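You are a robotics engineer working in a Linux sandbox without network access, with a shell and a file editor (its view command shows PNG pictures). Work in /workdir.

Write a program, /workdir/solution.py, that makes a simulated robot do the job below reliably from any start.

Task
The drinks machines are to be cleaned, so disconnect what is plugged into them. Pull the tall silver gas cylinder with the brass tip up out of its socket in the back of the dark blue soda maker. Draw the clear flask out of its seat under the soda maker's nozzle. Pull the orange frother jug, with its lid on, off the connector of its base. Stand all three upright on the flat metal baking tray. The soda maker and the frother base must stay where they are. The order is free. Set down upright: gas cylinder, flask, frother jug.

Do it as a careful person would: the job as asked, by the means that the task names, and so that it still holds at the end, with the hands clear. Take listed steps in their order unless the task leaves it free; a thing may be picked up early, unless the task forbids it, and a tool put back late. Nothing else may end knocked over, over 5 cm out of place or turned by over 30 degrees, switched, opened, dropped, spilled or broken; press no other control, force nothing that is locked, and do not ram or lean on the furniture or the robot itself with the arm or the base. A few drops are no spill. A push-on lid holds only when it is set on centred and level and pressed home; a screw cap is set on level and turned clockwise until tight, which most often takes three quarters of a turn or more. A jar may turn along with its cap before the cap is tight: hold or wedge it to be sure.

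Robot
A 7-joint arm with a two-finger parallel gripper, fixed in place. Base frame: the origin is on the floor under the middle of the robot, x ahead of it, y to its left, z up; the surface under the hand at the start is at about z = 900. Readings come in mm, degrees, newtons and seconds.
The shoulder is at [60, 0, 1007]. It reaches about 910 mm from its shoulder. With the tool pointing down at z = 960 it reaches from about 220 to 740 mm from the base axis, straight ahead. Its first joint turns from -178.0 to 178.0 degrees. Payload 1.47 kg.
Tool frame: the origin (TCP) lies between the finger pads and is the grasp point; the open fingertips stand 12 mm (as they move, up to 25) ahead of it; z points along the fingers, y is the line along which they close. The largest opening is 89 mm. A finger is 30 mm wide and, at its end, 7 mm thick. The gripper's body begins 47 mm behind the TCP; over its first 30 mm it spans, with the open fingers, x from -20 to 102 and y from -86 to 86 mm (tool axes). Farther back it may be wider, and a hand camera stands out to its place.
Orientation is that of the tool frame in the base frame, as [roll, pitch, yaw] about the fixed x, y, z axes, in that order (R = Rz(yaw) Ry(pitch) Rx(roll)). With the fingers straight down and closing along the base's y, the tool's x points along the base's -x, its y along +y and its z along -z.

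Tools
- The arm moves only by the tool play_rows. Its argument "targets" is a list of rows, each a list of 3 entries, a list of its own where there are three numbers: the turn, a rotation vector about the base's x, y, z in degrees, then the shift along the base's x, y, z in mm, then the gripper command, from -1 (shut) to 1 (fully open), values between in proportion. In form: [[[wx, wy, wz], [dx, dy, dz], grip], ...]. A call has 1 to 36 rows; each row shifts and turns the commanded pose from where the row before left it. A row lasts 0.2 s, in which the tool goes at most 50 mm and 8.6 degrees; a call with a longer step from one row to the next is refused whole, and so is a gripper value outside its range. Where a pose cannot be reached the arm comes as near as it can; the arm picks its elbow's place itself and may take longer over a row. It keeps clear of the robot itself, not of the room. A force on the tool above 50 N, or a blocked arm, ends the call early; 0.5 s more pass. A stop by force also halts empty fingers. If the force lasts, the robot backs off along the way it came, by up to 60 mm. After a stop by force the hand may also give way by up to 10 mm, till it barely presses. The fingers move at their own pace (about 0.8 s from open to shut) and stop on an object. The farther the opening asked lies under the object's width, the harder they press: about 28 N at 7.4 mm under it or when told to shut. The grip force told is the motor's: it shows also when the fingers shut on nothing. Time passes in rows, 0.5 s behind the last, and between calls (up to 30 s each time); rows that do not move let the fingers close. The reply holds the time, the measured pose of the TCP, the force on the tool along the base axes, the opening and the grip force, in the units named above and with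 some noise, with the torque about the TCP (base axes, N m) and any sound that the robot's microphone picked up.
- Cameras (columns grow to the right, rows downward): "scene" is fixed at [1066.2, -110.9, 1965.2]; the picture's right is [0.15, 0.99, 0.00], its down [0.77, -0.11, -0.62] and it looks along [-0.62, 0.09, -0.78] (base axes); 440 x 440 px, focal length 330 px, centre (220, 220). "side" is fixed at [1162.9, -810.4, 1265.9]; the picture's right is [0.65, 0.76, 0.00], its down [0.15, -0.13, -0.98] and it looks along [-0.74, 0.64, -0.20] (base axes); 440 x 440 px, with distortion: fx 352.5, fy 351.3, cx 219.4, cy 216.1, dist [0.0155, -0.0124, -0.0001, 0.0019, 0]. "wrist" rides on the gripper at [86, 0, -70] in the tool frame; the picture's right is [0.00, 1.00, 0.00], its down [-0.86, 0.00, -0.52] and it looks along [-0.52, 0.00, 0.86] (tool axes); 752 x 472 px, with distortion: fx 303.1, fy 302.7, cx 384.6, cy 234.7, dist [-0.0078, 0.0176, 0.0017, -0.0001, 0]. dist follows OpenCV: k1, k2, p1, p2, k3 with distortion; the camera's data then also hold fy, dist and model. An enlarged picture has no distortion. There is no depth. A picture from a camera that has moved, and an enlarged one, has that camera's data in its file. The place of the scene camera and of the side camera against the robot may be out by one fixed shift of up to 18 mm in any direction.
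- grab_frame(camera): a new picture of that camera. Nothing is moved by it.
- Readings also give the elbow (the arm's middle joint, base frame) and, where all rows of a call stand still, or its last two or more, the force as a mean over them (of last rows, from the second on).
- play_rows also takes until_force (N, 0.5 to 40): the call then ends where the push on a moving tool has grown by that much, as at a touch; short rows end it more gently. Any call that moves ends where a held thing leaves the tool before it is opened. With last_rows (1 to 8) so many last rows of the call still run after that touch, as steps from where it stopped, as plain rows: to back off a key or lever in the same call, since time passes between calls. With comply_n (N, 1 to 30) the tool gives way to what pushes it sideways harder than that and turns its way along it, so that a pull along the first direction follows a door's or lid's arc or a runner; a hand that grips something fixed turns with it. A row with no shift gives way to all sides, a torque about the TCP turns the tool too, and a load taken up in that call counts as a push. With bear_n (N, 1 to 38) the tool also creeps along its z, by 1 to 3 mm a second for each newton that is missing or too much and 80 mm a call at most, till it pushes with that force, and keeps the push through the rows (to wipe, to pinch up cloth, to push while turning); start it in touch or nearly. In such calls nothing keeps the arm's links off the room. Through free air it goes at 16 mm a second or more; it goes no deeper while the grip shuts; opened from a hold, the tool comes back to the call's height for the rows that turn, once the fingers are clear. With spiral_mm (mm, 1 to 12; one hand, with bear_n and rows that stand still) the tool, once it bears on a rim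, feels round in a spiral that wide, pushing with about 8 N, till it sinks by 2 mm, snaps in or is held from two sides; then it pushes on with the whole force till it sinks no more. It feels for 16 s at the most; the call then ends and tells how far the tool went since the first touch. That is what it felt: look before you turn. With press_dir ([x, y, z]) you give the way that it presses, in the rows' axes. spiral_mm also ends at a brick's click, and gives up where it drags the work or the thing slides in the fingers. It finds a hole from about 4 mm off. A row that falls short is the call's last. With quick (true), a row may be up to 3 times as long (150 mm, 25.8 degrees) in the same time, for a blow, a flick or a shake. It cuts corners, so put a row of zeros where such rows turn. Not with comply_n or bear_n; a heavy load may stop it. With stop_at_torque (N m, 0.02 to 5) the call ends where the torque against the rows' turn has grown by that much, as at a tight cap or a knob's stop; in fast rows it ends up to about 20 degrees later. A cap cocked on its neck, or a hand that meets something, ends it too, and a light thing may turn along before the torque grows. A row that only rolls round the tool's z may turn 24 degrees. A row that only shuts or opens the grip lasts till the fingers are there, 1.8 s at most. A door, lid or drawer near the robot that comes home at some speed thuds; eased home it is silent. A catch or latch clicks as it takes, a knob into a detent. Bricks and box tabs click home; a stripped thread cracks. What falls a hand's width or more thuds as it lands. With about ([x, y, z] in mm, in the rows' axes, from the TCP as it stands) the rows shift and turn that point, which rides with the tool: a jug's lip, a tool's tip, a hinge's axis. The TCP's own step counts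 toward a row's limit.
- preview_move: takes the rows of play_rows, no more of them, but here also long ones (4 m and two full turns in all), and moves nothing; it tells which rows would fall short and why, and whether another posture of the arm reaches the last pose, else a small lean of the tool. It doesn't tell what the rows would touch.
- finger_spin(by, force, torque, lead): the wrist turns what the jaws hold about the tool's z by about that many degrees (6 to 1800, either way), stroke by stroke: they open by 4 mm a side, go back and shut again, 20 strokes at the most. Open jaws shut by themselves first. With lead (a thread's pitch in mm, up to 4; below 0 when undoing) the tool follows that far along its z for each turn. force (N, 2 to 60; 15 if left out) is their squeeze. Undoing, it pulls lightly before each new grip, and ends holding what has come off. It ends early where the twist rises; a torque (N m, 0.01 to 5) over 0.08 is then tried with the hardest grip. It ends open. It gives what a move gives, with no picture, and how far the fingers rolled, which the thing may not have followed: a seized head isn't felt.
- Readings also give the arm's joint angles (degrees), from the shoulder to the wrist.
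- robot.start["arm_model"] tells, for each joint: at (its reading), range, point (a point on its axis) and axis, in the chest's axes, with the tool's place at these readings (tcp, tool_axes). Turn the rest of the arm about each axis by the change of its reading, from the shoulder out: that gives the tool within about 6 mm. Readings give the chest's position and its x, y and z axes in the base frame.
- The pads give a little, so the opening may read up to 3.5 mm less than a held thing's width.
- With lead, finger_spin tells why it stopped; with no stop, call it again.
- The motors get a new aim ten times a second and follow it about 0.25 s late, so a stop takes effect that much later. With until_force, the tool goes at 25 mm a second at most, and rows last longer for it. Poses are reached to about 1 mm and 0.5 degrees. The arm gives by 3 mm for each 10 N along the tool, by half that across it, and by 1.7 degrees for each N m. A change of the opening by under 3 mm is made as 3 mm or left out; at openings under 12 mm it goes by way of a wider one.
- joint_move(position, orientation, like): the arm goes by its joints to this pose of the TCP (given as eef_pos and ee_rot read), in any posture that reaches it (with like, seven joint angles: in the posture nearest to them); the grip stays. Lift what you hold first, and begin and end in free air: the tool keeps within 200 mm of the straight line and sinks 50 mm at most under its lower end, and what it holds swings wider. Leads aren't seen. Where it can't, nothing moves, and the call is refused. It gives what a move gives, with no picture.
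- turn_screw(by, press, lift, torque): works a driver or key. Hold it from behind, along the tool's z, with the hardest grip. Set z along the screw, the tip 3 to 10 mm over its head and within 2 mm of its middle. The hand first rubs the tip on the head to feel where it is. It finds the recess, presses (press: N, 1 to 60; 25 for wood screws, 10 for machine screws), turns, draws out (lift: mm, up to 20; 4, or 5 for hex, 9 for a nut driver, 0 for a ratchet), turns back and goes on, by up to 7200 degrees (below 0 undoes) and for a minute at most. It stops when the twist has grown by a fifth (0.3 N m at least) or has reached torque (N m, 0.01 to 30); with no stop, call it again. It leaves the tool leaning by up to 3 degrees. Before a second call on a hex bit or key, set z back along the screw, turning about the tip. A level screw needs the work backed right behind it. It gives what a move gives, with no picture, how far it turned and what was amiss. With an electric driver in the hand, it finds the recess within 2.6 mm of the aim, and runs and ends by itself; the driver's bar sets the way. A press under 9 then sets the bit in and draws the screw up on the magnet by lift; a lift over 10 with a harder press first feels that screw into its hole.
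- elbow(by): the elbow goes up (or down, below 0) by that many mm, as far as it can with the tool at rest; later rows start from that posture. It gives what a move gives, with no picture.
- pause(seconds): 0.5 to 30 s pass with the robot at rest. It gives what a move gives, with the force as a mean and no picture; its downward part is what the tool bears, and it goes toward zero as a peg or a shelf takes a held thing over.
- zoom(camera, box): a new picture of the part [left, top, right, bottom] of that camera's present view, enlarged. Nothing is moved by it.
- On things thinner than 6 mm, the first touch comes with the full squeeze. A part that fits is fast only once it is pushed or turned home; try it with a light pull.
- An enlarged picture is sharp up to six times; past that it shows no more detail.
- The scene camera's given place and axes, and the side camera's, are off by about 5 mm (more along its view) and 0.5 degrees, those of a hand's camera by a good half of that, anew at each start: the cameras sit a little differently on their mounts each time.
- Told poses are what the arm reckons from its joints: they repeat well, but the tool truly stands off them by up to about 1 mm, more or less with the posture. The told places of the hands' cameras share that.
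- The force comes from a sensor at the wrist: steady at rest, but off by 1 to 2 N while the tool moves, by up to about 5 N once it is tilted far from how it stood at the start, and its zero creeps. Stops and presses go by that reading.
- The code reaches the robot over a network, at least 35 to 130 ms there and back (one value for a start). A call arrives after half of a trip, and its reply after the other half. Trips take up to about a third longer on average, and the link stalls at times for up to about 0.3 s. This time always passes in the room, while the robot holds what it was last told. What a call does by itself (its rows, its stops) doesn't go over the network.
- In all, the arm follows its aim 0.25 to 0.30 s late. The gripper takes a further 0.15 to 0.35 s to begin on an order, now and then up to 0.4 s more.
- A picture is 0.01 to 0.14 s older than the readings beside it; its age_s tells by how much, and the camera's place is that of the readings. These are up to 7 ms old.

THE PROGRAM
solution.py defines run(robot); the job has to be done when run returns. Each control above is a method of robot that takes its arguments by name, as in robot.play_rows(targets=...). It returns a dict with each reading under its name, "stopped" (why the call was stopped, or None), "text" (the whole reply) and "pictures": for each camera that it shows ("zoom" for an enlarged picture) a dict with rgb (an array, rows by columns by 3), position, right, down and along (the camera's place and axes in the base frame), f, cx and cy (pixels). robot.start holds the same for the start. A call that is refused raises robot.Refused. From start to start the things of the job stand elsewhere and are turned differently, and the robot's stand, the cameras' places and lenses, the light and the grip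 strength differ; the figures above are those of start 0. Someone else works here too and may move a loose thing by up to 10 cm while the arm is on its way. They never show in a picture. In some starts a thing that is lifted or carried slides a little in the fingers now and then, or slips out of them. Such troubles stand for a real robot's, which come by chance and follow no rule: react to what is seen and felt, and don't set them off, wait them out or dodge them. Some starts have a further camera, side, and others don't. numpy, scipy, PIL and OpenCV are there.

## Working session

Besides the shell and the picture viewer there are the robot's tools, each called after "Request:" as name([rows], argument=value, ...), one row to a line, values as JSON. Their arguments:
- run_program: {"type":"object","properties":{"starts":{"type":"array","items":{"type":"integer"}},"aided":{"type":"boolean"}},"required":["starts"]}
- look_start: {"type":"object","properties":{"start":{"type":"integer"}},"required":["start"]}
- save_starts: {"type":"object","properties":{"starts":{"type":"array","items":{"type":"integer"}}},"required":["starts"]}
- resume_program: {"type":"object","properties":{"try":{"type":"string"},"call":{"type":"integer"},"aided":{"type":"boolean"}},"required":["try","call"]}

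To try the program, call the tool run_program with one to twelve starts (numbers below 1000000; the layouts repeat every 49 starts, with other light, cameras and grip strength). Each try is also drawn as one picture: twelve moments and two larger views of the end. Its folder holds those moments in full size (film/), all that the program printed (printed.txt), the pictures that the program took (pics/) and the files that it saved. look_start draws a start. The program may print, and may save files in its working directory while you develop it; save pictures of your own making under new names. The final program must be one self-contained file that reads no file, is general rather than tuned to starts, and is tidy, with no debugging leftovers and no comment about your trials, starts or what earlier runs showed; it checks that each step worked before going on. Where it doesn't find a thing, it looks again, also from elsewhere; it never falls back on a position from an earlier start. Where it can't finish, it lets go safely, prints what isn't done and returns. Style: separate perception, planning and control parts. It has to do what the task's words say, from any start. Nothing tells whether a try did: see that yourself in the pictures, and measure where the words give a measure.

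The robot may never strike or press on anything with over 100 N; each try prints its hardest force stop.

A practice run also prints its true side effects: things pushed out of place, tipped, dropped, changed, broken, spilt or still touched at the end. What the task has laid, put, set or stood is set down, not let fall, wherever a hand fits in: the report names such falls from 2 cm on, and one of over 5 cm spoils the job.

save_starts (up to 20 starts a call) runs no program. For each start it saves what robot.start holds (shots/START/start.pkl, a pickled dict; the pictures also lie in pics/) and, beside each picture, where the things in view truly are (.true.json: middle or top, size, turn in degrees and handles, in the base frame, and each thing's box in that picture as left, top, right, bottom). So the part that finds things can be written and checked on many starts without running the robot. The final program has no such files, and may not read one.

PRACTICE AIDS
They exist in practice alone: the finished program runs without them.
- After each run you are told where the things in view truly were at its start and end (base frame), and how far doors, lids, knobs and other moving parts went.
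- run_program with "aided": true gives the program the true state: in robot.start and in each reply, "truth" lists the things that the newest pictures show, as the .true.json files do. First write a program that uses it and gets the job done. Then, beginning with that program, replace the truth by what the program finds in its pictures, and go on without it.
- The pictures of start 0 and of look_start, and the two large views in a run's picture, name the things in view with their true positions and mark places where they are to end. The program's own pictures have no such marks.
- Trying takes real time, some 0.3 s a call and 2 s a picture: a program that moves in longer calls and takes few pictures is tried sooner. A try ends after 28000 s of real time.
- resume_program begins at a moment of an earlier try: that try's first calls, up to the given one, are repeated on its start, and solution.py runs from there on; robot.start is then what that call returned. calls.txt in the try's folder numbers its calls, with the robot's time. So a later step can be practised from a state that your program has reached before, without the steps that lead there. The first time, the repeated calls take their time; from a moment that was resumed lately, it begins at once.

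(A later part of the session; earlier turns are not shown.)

```bash
cd /workdir && ls && ls dev dev/src runs && wc -l dev/src/*.py && cat dev/src/a_head.py
```

```text
dev
pics
runs
shots
solution.py
start0
dev:
both.sh
build.py
dbg.py
feas.py
lib.py
m1.png
m2.png
mont.py
off.py
ov.py
pred.py
src
tab.py
why.py
zero.py

dev/src:
a_head.py
c_plan.py
old_plan.py
x_1.py
x_ctl.py
x_dev.py
x_grasp.py
x_truth.py

runs:
003_start6
004_start4
005_start26
006_start1
006_start7
007_start4
008_start6
009_start26
010_start26
011_start26
012_start0
013_start13
013_start2
013_start26
013_start49
014_start2
014_start26
014_start49
  105 dev/src/a_head.py
  568 dev/src/c_plan.py
  254 dev/src/old_plan.py
   13 dev/src/x_1.py
   78 dev/src/x_ctl.py
   66 dev/src/x_dev.py
   78 dev/src/x_grasp.py
   11 dev/src/x_truth.py
 1173 total
"""Takes the gas cylinder, the flask and the frother jug off their machines and stands them on the baking tray.

The file has four parts: what the things look like, perception, planning and control.
Lengths are in mm, angles in degrees, forces in newtons, all in the robot's base frame.
"""
from collections import namedtuple
from dataclasses import dataclass, replace

import cv2
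import numpy as np
from scipy.spatial.transform import Rotation

TABLE = 900.0
UP = np.array([0.0, 0.0, 1.0])


def heading(deg):
    """Level unit vector(s) at an angle from the base's x."""
    angle = np.radians(deg)
    return np.stack([np.cos(angle), np.sin(angle), np.zeros_like(angle)], axis=-1)


def bearing(vector):
    return np.degrees(np.arctan2(vector[..., 1], vector[..., 0]))


def wrapped(deg):
    return (deg + 180) % 360 - 180


def turn(vector_deg):
    return Rotation.from_rotvec(vector_deg, degrees=True).as_matrix()


def turn_between(a, b):
    """Rotation vector (base axes) that takes orientation a to b."""
    return Rotation.from_matrix(b @ np.swapaxes(a, -1, -2)).as_rotvec(degrees=True)


# =============================================================================
# The things: solid parts in each thing's own frame (u ahead, v to its left, z up from its foot)
# =============================================================================

Box = namedtuple("Box", "u v z colour")
Round = namedtuple("Round", "u v profile colour")
Rod = namedtuple("Rod", "start end radius colour")

SHAPES = {
    "soda maker": [
        Box((-163, 55), (-62, 62), (0, 20), "dark blue"),
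        Box((-83, -53), (-35, 35), (20, 350), "wood"),
        Box((-51.5, 43), (-37, 37), (272, 325), "dark blue"),
        Round(0, 0, ((325, 16), (331, 16)), "white"),
        Round(0, 0, ((267, 24), (272, 24)), None),
        Box((43, 75), (-30, 30), (286, 294), None),
        Round(-123, 0, ((20, 38), (60, 38)), None)],
    "gas cylinder": [
        Round(0, 0, ((0, 30), (78, 30)), "metal"),
        Round(0, 0, ((78, 30), (197, 30)), "dark blue"),
        Round(0, 0, ((197, 30), (240, 30), (257, 21), (275, 12), (285, 12)), "metal"),
        Round(0, 0, ((285, 11), (305, 11)), "brass")],
    "flask": [Round(0, 0, ((0, 40), (140, 40), (166, 30.5), (192, 21), (215, 21)), "clear")],
    "frother jug": [
        Round(0, 0, ((0, 46), (125, 46)), "orange"),
        Round(0, 0, ((125, 48), (128, 48)), "clear"),
        Round(0, 0, ((128, 11), (147, 11)), "black"),
        Rod((81, 0, 36), (81, 0, 108), 6, "black"),
        Rod((46, 0, 108), (81, 0, 108), 6, "black"),
        Rod((46, 0, 36), (81, 0, 36), 6, "black")],
    "frother base": [Round(0, 0, ((0, 58), (24, 58)), "black")],
    "tray": [Box((-135, 135), (-195, 195), (0, 18), "metal")],
    "citrus press": [
        Box((-115, 115), (-75, 75), (0, 20), "green"),
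        Round(-75, 0, ((20, 13), (330, 13)), "metal"),
        Box((-100, 40), (-25, 25), (330, 390), "green"),
        Round(15, 0, ((313, 10), (430, 10)), "metal"),
        Round(15, 0, ((287, 45), (313, 45)), "metal"),
        Round(15, 0, ((150, 55), (185, 55)), "metal"),
        Rod((-35, 25, 360), (-35, 50, 360), 9, "metal"),
        Rod((-35, 50, 360), (-60, 50, 535), 7, "metal"),
        Rod((-60, 50, 535), (-75, 50, 640), 12, "wood")]}

# Where a thing sits in its machine: (machine, u, z).
SEATS = {"gas cylinder": ("soda maker", -123, 20), "flask": ("soda maker", 0, 20), "frother jug": ("frother base", 0, 24)}
TRAY_FLOOR = 3.0


@dataclass(frozen=True)
class Thing:
    name: str
    x: float
    y: float
    yaw: float = 0.0
    foot: float = TABLE

    @property
    def origin(self):
        return np.array([self.x, self.y, self.foot])

    def place(self, local):
        """Points of the thing's own frame in the base frame."""
        return np.asarray(local, float) @ turn(UP * self.yaw).T + self.origin

    def moved(self, shift, spin=0.0):
        return replace(self, x=self.x + shift[0], y=self.y + shift[1], foot=self.foot + shift[2], yaw=self.yaw + spin)
```

```bash
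cd /workdir && cat dev/src/c_plan.py
```

```text
# =============================================================================
# Planning
# =============================================================================

# Capsules (link, one end, other end, radius) of the arm standing straight up, from the shoulder.
ARM_CAPSULES = [
    (0, (0, 0, -240), (0, 0, -70), 52), (1, (0, 0, 0), (0, 80, 0), 51),
    (2, (0, 85, 0), (0, 85, 105), 49), (2, (0, 45, 108), (0, 0, 110), 49),
    (2, (0, 0, 165), (0, 0, 165), 48), (3, (15, 0, 215), (15, 0, 215), 50),
    (3, (45, 10, 285), (52, -25, 293), 51), (4, (52, -72, 293), (-25, -72, 390), 49),
    (4, (-25, -35, 392), (-25, 0, 395), 51), (5, (-25, 0, 445), (-25, 0, 495), 45),
    (5, (-25, -35, 540), (-25, -56, 635), 44), (6, (-25, 10, 635), (-25, -20, 635), 48),
    (6, (-65, 0, 632), (-105, 0, 625), 50), (6, (-60, 0, 675), (-101, 0, 675), 45),
    (6, (-101, 0, 715), (-101, 0, 715), 43)]
ELBOW_STRAIGHT = 28.0
STOP_COST = 15.0
MARGIN, LEG_MARGIN = 17.0, 9.0


def prism(x, y, yaw, half_x, half_y, radius, foot, top):
    """An upright box with rounded corners; with no half sizes, a round post."""
    return np.array([x, y, np.radians(yaw), half_x, half_y, radius, foot, top], float)


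ROBOT_STAND = [prism(25, 42, 0, 155, 180, 0, 0, 750), prism(-100, 170, 0, 0, 0, 65, 0, 1520),
               prism(-100, 168, 0, 85, 100, 20, 1470, 1630), prism(-1350, 0, 0, 1000, 2000, 0, 0, 2500)]


# Things that aren't looked for are taken to fill these blocks: lower at the counter's front, higher farther off.
CLUTTER = [prism(1230, 0, 0, 1000, 2000, 0, 0, TABLE + 120), prism(1570, 0, 0, 1000, 2000, 0, 0, TABLE + 180),
           prism(1230, 1610, 0, 1000, 1000, 0, 0, TABLE + 160)]


def counter(height):
    return prism(1230, 0, 0, 1000, 2000, 0, 0, TABLE + height)


def prisms_of(things):
    """Prisms that stand for the parts of the things."""
    found = []
    for thing in things:
        for part in SHAPES[thing.name]:
            if isinstance(part, Box):
                pieces = [(part.u, part.v, 0, part.z)]
            elif isinstance(part, Round):
                rings = np.vstack([np.linspace(a, b, 1 + int(abs(a[1] - b[1]) // 6), endpoint=False)
                                   for a, b in zip(part.profile, part.profile[1:])] + [part.profile[-1]])
                pieces = [((part.u, part.u), (part.v, part.v), (r0 + r1) / 2, (z0, z1))
                          for (z0, r0), (z1, r1) in zip(rings, rings[1:])]
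            else:
                ends = np.linspace(part.start, part.end, 2 + int(abs(part.end[2] - part.start[2]) // 80))
                pieces = [((a[0], b[0]), (a[1], b[1]), part.radius, (min(a[2], b[2]) - part.radius, max(a[2], b[2]) + part.radius))
                          for a, b in zip(ends, ends[1:])]
            for u, v, radius, z in pieces:
                x, y, _ = thing.place([np.mean(u), np.mean(v), 0])
                found.append(prism(x, y, thing.yaw, np.ptp(u) / 2, np.ptp(v) / 2, radius, *(thing.foot + np.array(z))))
    return found


def load_spheres(thing, pos, rot):
    """Rows of (x, y, z, radius) in the tool frame that stand for a thing held with the tool at this pose."""
    rows = []
    for part in SHAPES[thing.name]:
        if isinstance(part, Rod):
            rows += [(*end, part.radius + 2) for end in (part.start, part.end)]
        else:
            heights, radii = np.array(part.profile, float).T
            for z in np.arange(heights[0] + 11, heights[-1], 22):
                radius = np.interp(z, heights, radii) + 1.5
                rows.append((part.u, part.v, np.clip(z, radius - 4, max(heights[-1] - radius + 8, heights[0] + 11)), radius))
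    rows = np.array(rows, float)
    return np.column_stack([(thing.place(rows[:, :3]) - pos) @ rot, rows[:, 3]])


def tool_axes(azimuth, pitch, camera_up=True):
    """Fingers along `azimuth`, dipped by `pitch`, closing along a level line."""
    z = np.cos(np.radians(pitch)) * heading(azimuth) - np.sin(np.radians(pitch)) * UP
    y = heading(azimuth + (-90 if camera_up else 90))
    return np.column_stack([np.cross(y, z), y, z])


def prism_distance(points, prisms):
    """Signed distance of points (..., 3) to each prism: (..., len(prisms))."""
    x, y, yaw, half_x, half_y, radius, foot, top = np.asarray(prisms, np.float32).T
    points = points.astype(np.float32)
    dx, dy, z = points[..., 0, None] - x, points[..., 1, None] - y, points[..., 2, None]
    u = np.abs(dx * np.cos(yaw) + dy * np.sin(yaw)) - half_x
    v = np.abs(dy * np.cos(yaw) - dx * np.sin(yaw)) - half_y
    return corner_distance(corner_distance(u, v) - radius, np.maximum(z - top, foot - z))


def corner_distance(a, b):
    return np.sqrt(np.maximum(a, 0) ** 2 + np.maximum(b, 0) ** 2) + np.minimum(np.maximum(a, b), 0)


def hand_spheres(opening):
    """Rows of (x, y, z, radius) in the tool frame: palm, camera, the box opposite it, and the fingers."""
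    half = opening / 2
    swing = np.arcsin((half - 9) / 55)
    joint, bend = 55 * np.cos(swing) - 91, np.arcsin(35.5 / 55) - swing
    knuckle = (35 + 42.5 * np.cos(bend) - 20 * np.sin(bend), 42.5 * np.sin(bend) + 20 * np.cos(bend) - 91)
    spheres = [(0, 0, -88, 30), (91, 0, -86, 22), (70, 0, -103, 11), (50, 0, -116, 11), (0, -45, -170, 14)]
    for s in (-1, 1):
        spheres += [(0, s * 26, -88, 30), (0, s * 12, -128, 40), (-44, s * 7, -96, 17), (-44, s * 7, -114, 17)]
        spheres += [(x, s * y, -59, 15) for x in (-10, 10) for y in (13, 38)]
        spheres += [(x, s * (half + 3.5), joint + 56, 4.5) for x in (-11, 0, 11)]
        spheres += [(x, s * (half + 7), joint + z, 7.5) for x in (-9, 9) for z in (43, 27)]
        spheres += [(0, s * (half + 11), joint + 13, 11), (0, s * (half + 26), joint, 11), (0, s * knuckle[0], knuckle[1], 12)]
    return np.array(spheres, float)


class Arm:
    """Kinematics for batches of postures (rows of seven joint angles in degrees)."""

    LEVER = 300.0

    def __init__(self, start):
        model = start["arm_model"]
        chest, rot, shift = np.array(start["chest position"]), np.eye(3), np.zeros(3)
        points, axes = [], []
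        for point, axis, angle in zip(model["point"], model["axis"], model["at"]):
            points.append(rot @ point + shift)
            axes.append(rot @ axis / np.linalg.norm(axis))
            undo = turn(-angle * axes[-1])
            rot, shift = undo @ rot, undo @ (shift - points[-1]) + points[-1]
        self.points, self.axes = np.array(points) + chest, np.array(axes)
        self.tcp = rot @ model["tcp"] + shift + chest
        self.tcp_axes = Rotation.from_matrix(rot @ np.array(model["tool_axes"]).T).as_matrix()
        self.low, self.high = (np.array(model["range"], float) + [10, -10]).T
        self.low[3] = ELBOW_STRAIGHT
        self.skew = np.array([np.cross(np.eye(3), a) for a in self.axes])
        self.skew2 = self.skew @ self.skew
        links, spheres = [], []
        for link, a, b, radius in ARM_CAPSULES:
            for centre in np.linspace(a, b, int(np.ceil(np.linalg.norm(np.subtract(a, b)) / 45)) + 1):
                links.append(link)
                spheres.append([*(centre + self.points[0]), radius])
        self.sphere_links, self.spheres = np.array(links), np.array(spheres)

    def links(self, q):
        """Turn and shift of every link from where it lies in the upright posture."""
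        angle = np.radians(np.atleast_2d(q))[:, :, None, None]
        local = np.eye(3) + np.sin(angle) * self.skew + (1 - np.cos(angle)) * self.skew2
        offset = self.points[..., None] - local @ self.points[..., None]
        rot, shift = np.empty((len(local), 8, 3, 3)), np.zeros((len(local), 8, 3, 1))
        rot[:, 0] = np.eye(3)
        for j in range(7):
            shift[:, j + 1] = shift[:, j] + rot[:, j] @ offset[:, j]
            rot[:, j + 1] = rot[:, j] @ local[:, j]
        return rot, shift[..., 0]

    def tool(self, q, links=None):
        rot, shift = links or self.links(q)
        return rot[:, 7] @ self.tcp + shift[:, 7], rot[:, 7] @ self.tcp_axes

    def _jacobian(self, links, point):
        """Shift of a point (mm) and turn (mm at LEVER) for a radian of each joint: (n, 7, 6)."""
        rot, shift = links
        spin = (rot[:, :7] @ self.axes[..., None])[..., 0]
        pivot = (rot[:, :7] @ self.points[..., None])[..., 0] + shift[:, :7]
        return np.concatenate([np.cross(spin, point[:, None] - pivot), spin * self.LEVER], axis=2)

    def solve(self, seeds, pos, rot, steps=3):
        """The postures that the least joint motion from the seeds leads to, and which of them reach the pose."""
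        q = np.array(seeds, float).reshape(-1, 7)
        for step in range(steps + 1):
            links = self.links(q)
            at, axes = self.tool(q, links)
            error = np.hstack([pos - at, np.radians(turn_between(axes, rot)) * self.LEVER])
            miss = np.linalg.norm(error, axis=1)
            if step == steps or miss.max() < 0.1:
                return q, (miss < 0.5) & (q > self.low).all(axis=1) & (q < self.high).all(axis=1)
            jac, damping = self._jacobian(links, at), (10 + 2 * miss)[:, None, None] * np.eye(6)
            move = np.degrees(jac @ np.linalg.solve(jac.transpose(0, 2, 1) @ jac + damping, error[..., None]))[..., 0]
            move *= np.minimum(1, 30 / (np.abs(move).max(axis=1, keepdims=True) + 1e-9))
            q = np.clip(q + move, self.low, self.high)

    def stretch(self, pos, rot):
        """The least distance from the shoulder to the wrist with the tool at these places."""
        offset = self.tcp - self.points[5]
        along, to_axis = offset[2], np.linalg.norm(offset[:2])
        way = pos - along * rot[:, 2] - self.points[0]
        ahead = way @ rot[:, 2]
        return np.hypot(ahead, np.sqrt(np.maximum((way ** 2).sum(axis=-1) - ahead ** 2, 0)) - to_axis)

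    def elbow(self, q):
        """The elbow's height, the joint motion that lifts it with the tool at rest, and mm gained per degree."""
        rot, shift = links = self.links(q)
        elbow = rot[:, 3] @ self.points[3] + shift[:, 3]
        free = np.linalg.svd(self._jacobian(links, self.tool(q, links)[0]))[0][:, :, 6]
        gain = np.radians((self._jacobian(links, elbow)[:, :3, 2] * free[:, :3]).sum(axis=1))
        return elbow[:, 2], free * np.sign(gain)[:, None], np.abs(gain)


def move_length(moves):
    """Size of moves (rows of shift, turn and elbow rise) in mm, a degree counting as four."""
    return np.maximum(np.linalg.norm(moves[..., :3], axis=-1), 4 * np.linalg.norm(moves[..., 3:6], axis=-1))


def move_between(pos, rot, to_pos, to_rot):
    spin = turn_between(rot, to_rot)
    return np.concatenate([to_pos - pos, spin, np.zeros_like(spin[..., :1])], axis=-1)


def shift_by(vector):
    return np.r_[vector, np.zeros(4)]


class Space:
    """Clearance of the arm from itself and from obstacles, and of the hand (spheres in the tool frame) from its own.

    `slack` lets the hand come that much nearer than the arm, for the work close to the machines.
    """

    def __init__(self, arm, arm_obstacles, hand_obstacles, hand, slack=0.0):
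        self.arm = arm
        self.arm_prisms, self.hand_prisms = (np.array(list(p) + ROBOT_STAND) for p in (arm_obstacles, hand_obstacles))
        self.centres = np.vstack([arm.spheres[:, :3], hand[:, :3] @ arm.tcp_axes.T + arm.tcp])
        self.radii = np.r_[arm.spheres[:, 3], hand[:, 3] - slack].astype(np.float32)
        self.links = np.r_[arm.sphere_links, np.full(len(hand), 7)]
        apart = self.links[:, None] - self.links[None, :]
        self.pairs = np.nonzero((apart >= 4) | ((self.links[:, None] == 7) & (self.links[None, :] == 4)))

    def clearance(self, q):
        rot, shift = self.arm.links(q)
        centres = np.empty((len(rot), len(self.links), 3), np.float32)
        for link in range(8):
            mine = self.links == link
            centres[:, mine] = self.centres[mine] @ rot[:, link].transpose(0, 2, 1) + shift[:, link, None]
        a, b = self.pairs
        room = (np.linalg.norm(centres[:, a] - centres[:, b], axis=2) - self.radii[a] - self.radii[b]).min(axis=1)
        for part, prisms in ((self.links == 7, self.hand_prisms), ((self.links >= 2) & (self.links < 7), self.arm_prisms)):
            room = np.minimum(room, (prism_distance(centres[:, part], prisms).min(axis=2) - self.radii[part]).min(axis=1))
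        return room

    def sweep(self, q, moves, margin):
        """Predicts straight tool moves and elbow swings from postures, as far as each keeps its margin.

        Gives the postures reached, the part of each move that is made, and a cost that grows with joint
        travel and tightness. A move that begins inside the margin may not come any closer.
        """
        q, moves = np.array(q, float).reshape(-1, 7), np.reshape(moves, (-1, 7))
        pos, rot = self.arm.tool(q)
        stride, rise = 1 / np.ceil(move_length(moves) / 14 + 1e-6), moves[:, 6]
        done, cost, room = np.zeros(len(q)), np.zeros(len(q)), self.clearance(q)
        live = np.arange(len(q))
        while len(live):
            seeds, good, swung = q[live], np.ones(len(live), bool), rise[live] != 0
            if swung.any():
                which = live[swung]
                _, way, gain = self.arm.elbow(q[which])
                stride[which] = np.minimum(7 * gain / np.abs(rise[which]), 1 - done[which])
                seeds[swung] += way * (stride[which] * rise[which] / (gain + 1e-9))[:, None]
                good[swung] = gain > 0.15
            part = moves[live] * (done[live] + stride[live])[:, None]
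            new, solved = self.arm.solve(seeds, pos[live] + part[:, :3], turn(part[:, 3:6]) @ rot[live])
            travel, new_room = np.abs(new - q[live]).max(axis=1), self.clearance(new)
            good &= solved & (travel < 9) & (new_room >= np.minimum(margin, room[live] - 0.05))
            live, new, travel, new_room = live[good], new[good], travel[good], new_room[good]
            q[live], room[live] = new, new_room
            cost[live] += (1 + travel / 3) * (1 + (np.maximum(0, 50 - new_room) / 20) ** 2)
            done[live] += stride[live]
            live = live[done[live] < 0.9999]
        return q, done.round(3), cost

    def follow(self, q, legs, margin):
        """End postures and costs of making moves (n, legs, 7) in turn from n postures; the cost is infinite where one fails."""
        q, total = np.array(q, float).reshape(-1, 7), np.zeros(len(legs))
        for leg in np.swapaxes(legs, 0, 1):
            live = np.isfinite(total) & leg.any(axis=1)
            if live.any():
                q[live], part, cost = self.sweep(q[live], leg[live], margin)
                total[live] += np.where(part == 1, cost, np.inf)
        return q, total


class Tree:
    """Postures that predicted moves lead to from a set of roots."""

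    WEIGHT = np.array([1.0, 1.0, 0.7, 0.8, 0.5, 0.5, 0.35])

    def __init__(self, roots, costs):
        self.postures, self.costs = np.array(roots, float), np.array(costs, float)
        self.roots, self.paths = list(range(len(roots))), [[] for _ in roots]
< truncated lines 285-305 >
...own toward each other.

    The goal's legs must be possible from where the way ends; `leg_space` judges the arm's part in them.
    """

    BATCH = 48

    def __init__(self, space, leg_space, rng, upright=False):
        self.arm, self.space, self.leg_space, self.rng, self.upright = space.arm, space, leg_space, rng, upright

    def judge(self, start, paths, goals):
        """The cost of each path (a list of moves) with its goal's legs; infinite where one can't be made."""
        moves = np.zeros((len(paths), max(map(len, paths)), 7))
        for row, path in zip(moves, paths):
            row[:len(path)] = np.reshape(path, (-1, 7))
        q, cost = self.space.follow(np.tile(start, (len(paths), 1)), moves, MARGIN)
        cost += [goal.cost + STOP_COST * len(path) for goal, path in zip(goals, paths)]
        made = np.nonzero(np.isfinite(cost))[0]
        if len(made):
            cost[made] += 0.5 * self.leg_space.follow(q[made], np.array([goals[i].legs for i in made]), LEG_MARGIN)[1]
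        return cost

    def _wander(self, tree, other):
        """Grows a tree toward random postures, most of them on the way to the other tree."""
        count, rng = self.BATCH, self.rng
        here = tree.postures[rng.integers(len(tree.postures), size=count)]
        mix = rng.uniform(0.2, 1, (count, 1))
        targets = (1 - mix) * here + mix * other.postures[other.nearest(here)[0]]
        targets += rng.normal(0, 60, (count, 7)) * rng.random((count, 1))
        targets[::5] = rng.uniform(self.arm.low, self.arm.high, targets[::5].shape)
        nodes, gaps = tree.nearest(np.clip(targets, self.arm.low, self.arm.high))
        q = tree.postures[nodes]
        step = (targets - q) * np.minimum(1, rng.uniform(30, 100, count) / (gaps + 1))[:, None]
        moves = move_between(*self.arm.tool(q), *self.arm.tool(q + step))
        if self.upright:
            moves[:, 3:5] = 0
        swings = moves[1::6]
        swings[:] = 0
        swings[:, 6] = rng.uniform(-150, 150, len(swings))
        return tree.grow(self.space, nodes, moves, MARGIN + 6)

    def _join(self, ahead, behind, a, b):
        """Whole paths through those pairs of nodes that a move and an elbow swing link: (path, root of behind)."""
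        there = behind.postures[b]
        moves = move_between(*self.arm.tool(ahead.postures[a]), *self.arm.tool(there))
        q, part, _ = self.space.sweep(ahead.postures[a], moves, MARGIN)
        swings = np.zeros_like(moves)
        swings[:, 6] = (self.arm.elbow(there)[0] - self.arm.elbow(q)[0]) * (part == 1)
        swung, made, _ = self.space.sweep(q, swings, MARGIN)
        joins = []
        for i in np.nonzero(part == 1)[0]:
            rest = [-move for move in behind.paths[b[i]][::-1]]
            for posture, swing in ((q[i], []), (swung[i], [swings[i] * made[i]])):
                if np.abs(posture - there[i]).max() < 45 and all(abs(s[6]) > 6 for s in swing):
                    joins.append((ahead.paths[a[i]] + [moves[i]] + swing + rest, behind.roots[b[i]]))
        return joins

    def _vary(self, start, path):
        """The path with a stop or a swing left out, or with its stops shifted a little."""
        rng, stops = self.rng, [[*(x[0] for x in self.arm.tool(start)), 0.0]]
        for move in path:
            if move[6]:
                stops[-1][2] += move[6]
            else:
                stops.append([stops[-1][0] + move[:3], turn(move[3:6]) @ stops[-1][1], 0.0])
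        if len(stops) > 2 and rng.random() < 0.6:
            first = rng.integers(1, len(stops) - 1)
            del stops[first:min(first + rng.geometric(0.6), len(stops) - 1)]
        size = rng.random() ** 2
        for i, stop in enumerate(stops):
            stop[2] *= rng.choice([0, 1, rng.uniform(0.6, 1.4)], p=[0.2, 0.6, 0.2])
            if 0 < i < len(stops) - 1 and rng.random() < 0.5:
                stop[0] = stop[0] + rng.normal(0, 50 * size, 3)
                stop[1] = turn(rng.normal(0, 18 * size, 3) * (UP if self.upright else 1)) @ stop[1]
        path = []
        for stop, following in zip(stops, stops[1:] + [None]):
            path += [np.r_[np.zeros(6), stop[2]]] if abs(stop[2]) > 6 else []
            path += [move_between(*stop[:2], *following[:2])] if following else []
        return path

    def _polish(self, start, path, goal, cost):
        idle = 0
        for _ in range(14):
            if idle == 2 or len(path) == 1:
                break
            paths = [self._vary(start, path) for _ in range(self.BATCH)]
            costs = self.judge(start, paths, [goal] * len(paths))
            idle = 0 if costs.min() < cost - 8 else idle + 1
            if costs.min() < cost:
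                path, cost = paths[np.argmin(costs)], costs.min()
        return path

    def route(self, start, goals, rounds=50):
        """The goal chosen and the moves to it, or None."""
        if not goals:
            return None
        behind = Tree([goal.posture for goal in goals], [goal.cost + goal.leg_cost for goal in goals])
        ahead, best, spare = Tree([start], [0.0]), (np.inf, None, None), 2
        a, b = np.zeros(self.BATCH, int), self.rng.integers(len(goals), size=self.BATCH)
        for _ in range(rounds):
            joins = self._join(ahead, behind, a, b)
            if joins:
                costs = self.judge(start, [path for path, _ in joins], [goals[root] for _, root in joins])
                path, root = joins[np.argmin(costs)]
                best = min(best, (costs.min(), path, goals[root]), key=lambda way: way[0])
            if np.isfinite(best[0]):
                spare -= 1
                if spare < 0 or len(best[1]) == 1:
                    break
            new_a, new_b = self._wander(ahead, behind), self._wander(behind, ahead)
            a = np.r_[0, new_a, ahead.nearest(behind.postures[new_b])[0]]
            b = np.r_[behind.nearest(ahead.postures[np.r_[0, new_a]])[0], new_b]
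        return (best[2], self._polish(start, best[1], best[2], best[0])) if np.isfinite(best[0]) else None


# A pose to work at: the fingers' opening there, the thing as it then stands, and how much this choice is disliked.
Work = namedtuple("Work", "pos rot opening thing cost")
# A posture in free room, the legs from it in to the work and out again, and their costs.
Goal = namedtuple("Goal", "posture legs cost leg_cost work")
# One half of a visit: the hand with its load, what it keeps clear of, and the move that takes it off the work.
Side = namedtuple("Side", "hand obstacles first")
LEGS_IN = 3


class Planner:
    """Turns poses to work at into goals, with the low and tight moves that lead in to them and out again."""

    SLACK = 8.0

    def __init__(self, arm, rng):
        self.arm, self.rng = arm, rng

    def free_space(self, things, hand):
        obstacles = prisms_of(things) + CLUTTER
        return Space(self.arm, obstacles, obstacles, hand)

    def leg_space(self, things, floor, hand, hand_obstacles=()):
        return Space(self.arm, prisms_of(things) + [counter(floor)], hand_obstacles, hand, self.SLACK)

    def postures(self, poses, space, margin, seeds=30):
        """Random postures that reach the poses with room to spare, the pose of each, and its room."""
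        which = np.repeat(np.arange(len(poses)), seeds)
        pos, rot = (np.array([pose[k] for pose in poses])[which] for k in (0, 1))
        q, good = self.arm.solve(self.rng.uniform(self.arm.low, self.arm.high, (len(which), 7)), pos, rot, 25)
        q, which = q[good], which[good]
        room = np.concatenate([space.clearance(part) for part in np.array_split(q, 1 + len(q) // 200)])
        return q[room > margin], which[room > margin], room[room > margin]

    def ways_out(self, q, side, things, floor, tries):
        """From each posture the best of some random ways to free room: legs (n, 3, 7), end postures, costs.

        After the side's first move comes a level one that keeps to the robot's side, then a steep one up.
        """
        rng, space = self.rng, self.leg_space(things, floor, side.hand, side.obstacles)
        off, first_cost = space.follow(q, np.tile(shift_by(side.first), (len(q), 1, 1)), LEG_MARGIN)
        off, count = np.repeat(off, tries, axis=0), len(q) * tries
        pos, rot = self.arm.tool(off)
        legs = np.zeros((count, 3, 7))
        legs[:, 0, :3] = side.first
        inward = bearing(self.arm.points[0] - pos)
        way = np.where(rng.random(count) < 0.4, bearing(-rot[:, :, 2]) + rng.normal(0, 25, count), inward + rng.uniform(-130, 130, count))
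        reach = rng.uniform(20, 180, count) * (rng.random(count) < 0.7)
        legs[:, 1, :3] = heading(way) * reach[:, None]
        legs[:, 1, 0] = np.minimum(legs[:, 1, 0], np.maximum(15, 560 - pos[:, 0]))
        to_radial = wrapped(inward + 180 - bearing(rot[:, :, 2])) * (np.abs(rot[:, 2, 2]) < 0.8)
        legs[:, 1, 5] = np.clip(to_radial * rng.uniform(-0.3, 0.8, count), -reach / 2, reach / 2) * (rng.random(count) < 0.7)
        lowest = (pos[:, None, 2] + rot[:, 2] @ side.hand[:, :3].T - side.hand[:, 3]).min(axis=1)
        rise = np.maximum(0, rng.choice([block[7] for block in CLUTTER[:2]], count) + MARGIN + rng.uniform(8, 40, count) - lowest)
        drift = rise * rng.uniform(0, 1.2, count) * (rng.random(count) < 0.7)
        legs[:, 2, :3] = heading(inward + rng.normal(0, 45, count)) * drift[:, None] + UP * rise[:, None]
        legs[:, 2, 5] = np.clip(to_radial * rng.uniform(-0.2, 0.6, count), -rise / 2, rise / 2) * (rng.random(count) < 0.6)
        ends, cost = space.follow(off, legs[:, 1:], LEG_MARGIN + 1)
        outward = np.maximum(0, -(legs[:, 1, :3] * heading(inward)).sum(axis=1))
        cost += np.repeat(first_cost, tries) + 0.3 * reach + 0.1 * drift + outward
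        cost[self.free_space(things, side.hand).clearance(ends) < MARGIN + 2] = np.inf
        best = np.arange(len(q)) * tries + cost.reshape(-1, tries).argmin(axis=1)
        return legs[best], ends[best], cost[best]

    def visits(self, works, sides, things, floor, wanted=7):
        """Goals at the best of the works; `sides` gives a work's way in (backward) and its way out."""
        works = sorted(works, key=lambda work: work.cost + self.rng.uniform(0, 60))[:120]
        if not works:
            return []
        q, which, room = self.postures(works, self.leg_space(things, floor, hand_spheres(40)), LEG_MARGIN + 1)
        order = {i: works[i].cost + 6 * max(0, 40 - room[which == i].max()) + self.rng.uniform(0, 30) for i in set(which)}
        goals, served = [], 0
        for rank, i in enumerate((sorted(order, key=order.get)[:30] * 3)[:60]):
            tries = 10 + 5 * (rank - 2 * served)
            mine = q[which == i][np.argsort(-np.minimum(room[which == i], 30), kind="stable")[:8]]
            way_in, way_out = sides(works[i])
            legs_out, _, cost_out = self.ways_out(mine, way_out, things, floor, int(np.clip(tries, 10, 70)))
            made = np.isfinite(cost_out)
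            if not made.any():
                continue
            legs_in, starts, cost_in = self.ways_out(mine[made], way_in, things, floor, 20)
            for start, a, b, cost in zip(starts, legs_in, legs_out[made], cost_in + cost_out[made]):
                if np.isfinite(cost):
                    goals.append(Goal(start, np.vstack([-a[::-1], b]), works[i].cost + 0.2 * cost, 0.3 * cost, works[i]))
            served += np.isfinite(cost_in).any()
            if served == wanted:
                break
        return goals


def hand_room(hand, places, rot, obstacles):
    """The least clearance of the hand's spheres with the tool at any of these places."""
    centres = hand[:, :3] @ rot.T + np.reshape(places, (-1, 1, 3))
    return (prism_distance(centres, obstacles).min(axis=2) - hand[:, 3]).min()


# How each thing is held: the point in its frame, its width there, the lift that frees it from its seat, and how
# far the fingers must draw back to be clear of it.
Hold = namedtuple("Hold", "point width lift back")
HOLDS = {"gas cylinder": Hold((0, 0, 291), 23, 55, 45), "flask": Hold((0, 0, 206), 42, 12, 50), "frother jug": Hold((81, 0, 78), 12, 25, 45)}


def grasp_styles(thing):
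    """Rows of (azimuth, pitch, camera up, how far the held point lies ahead of the TCP, opening, cost)."""
    if thing.name == "frother jug":
        return [(thing.yaw + side * (90 + skew), pitch, True, ahead, 28, 6 * abs(pitch - 37) + 1.5 * abs(skew - 10) + 5 * (ahead - 10))
                for side in (-1, 1) for skew in range(-10, 31, 5) for pitch in (30, 33, 36, 40) for ahead in (10, 14)]
    if thing.name == "flask":
        return [(thing.yaw + around, pitch, up, ahead, opening, pitch + 40 * (not up) + 3 * (ahead - 7))
                for around in range(0, 360, 10) for pitch, up in ((0, True), (10, True), (5, False), (15, False), (22, False))
                for ahead, opening in ((7, 62), (13, 54))]
    return [(thing.yaw + around, pitch, up, ahead, opening, 0.5 * abs(pitch - 25) + 40 * (not up) + 3 * (ahead - 6))
            for around in range(0, 360, 5) for pitch in (-10, 5, 20, 35, 50, 65, 80) for up in (True, False)
            for ahead, opening in ((6, 44), (15, 34))]


def grasps(arm, thing, things):
    """The poses from which the open hand fits round the thing."""
    obstacles, point, works = prisms_of(things), thing.place(HOLDS[thing.name].point), []
    for azimuth, pitch, camera_up, ahead, opening, cost in grasp_styles(thing):
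        rot = tool_axes(azimuth, pitch, camera_up)
        pos = point - ahead * rot[:, 2]
        stretch = arm.stretch(pos, rot)
        if stretch < 647:
            room = hand_room(hand_spheres(opening), [pos - back * rot[:, 2] for back in (0, 10, 20, 35)], rot, obstacles)
            if room > 1.2:
                works.append(Work(pos, rot, opening, thing, cost + 12 * max(0, 10 - room) + max(0, stretch - 600)))
    return works


def open_side(work, things):
    return Side(hand_spheres(work.opening), prisms_of(things), -HOLDS[work.thing.name].back * work.rot[:, 2])


def loaded_side(work, others, lift):
    hand = np.vstack([hand_spheres(HOLDS[work.thing.name].width), load_spheres(work.thing, work.pos, work.rot)])
    return Side(hand, prisms_of(others), UP * lift)


def settings(arm, grasp, spot, others):
    """The poses at which the held thing stands on the spot, turned any way."""
    hand, obstacles, works = loaded_side(grasp, others, 0).hand, prisms_of(others), []
    for azimuth in range(-180, 180, 10):
        spin = azimuth - bearing(grasp.rot[:, 2])
        thing = grasp.thing.moved(spot - grasp.thing.origin, spin)
        pos, rot = spot + turn(UP * spin) @ (grasp.pos - grasp.thing.origin), turn(UP * spin) @ grasp.rot
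        stretch, room = arm.stretch(pos, rot), hand_room(hand, [pos, pos + 40 * UP], rot, obstacles)
        if stretch < 635 and room > 12:
            works.append(Work(pos, rot, grasp.opening, thing, 3 * max(0, 40 - room) + max(0, stretch - 580)))
    return works
```

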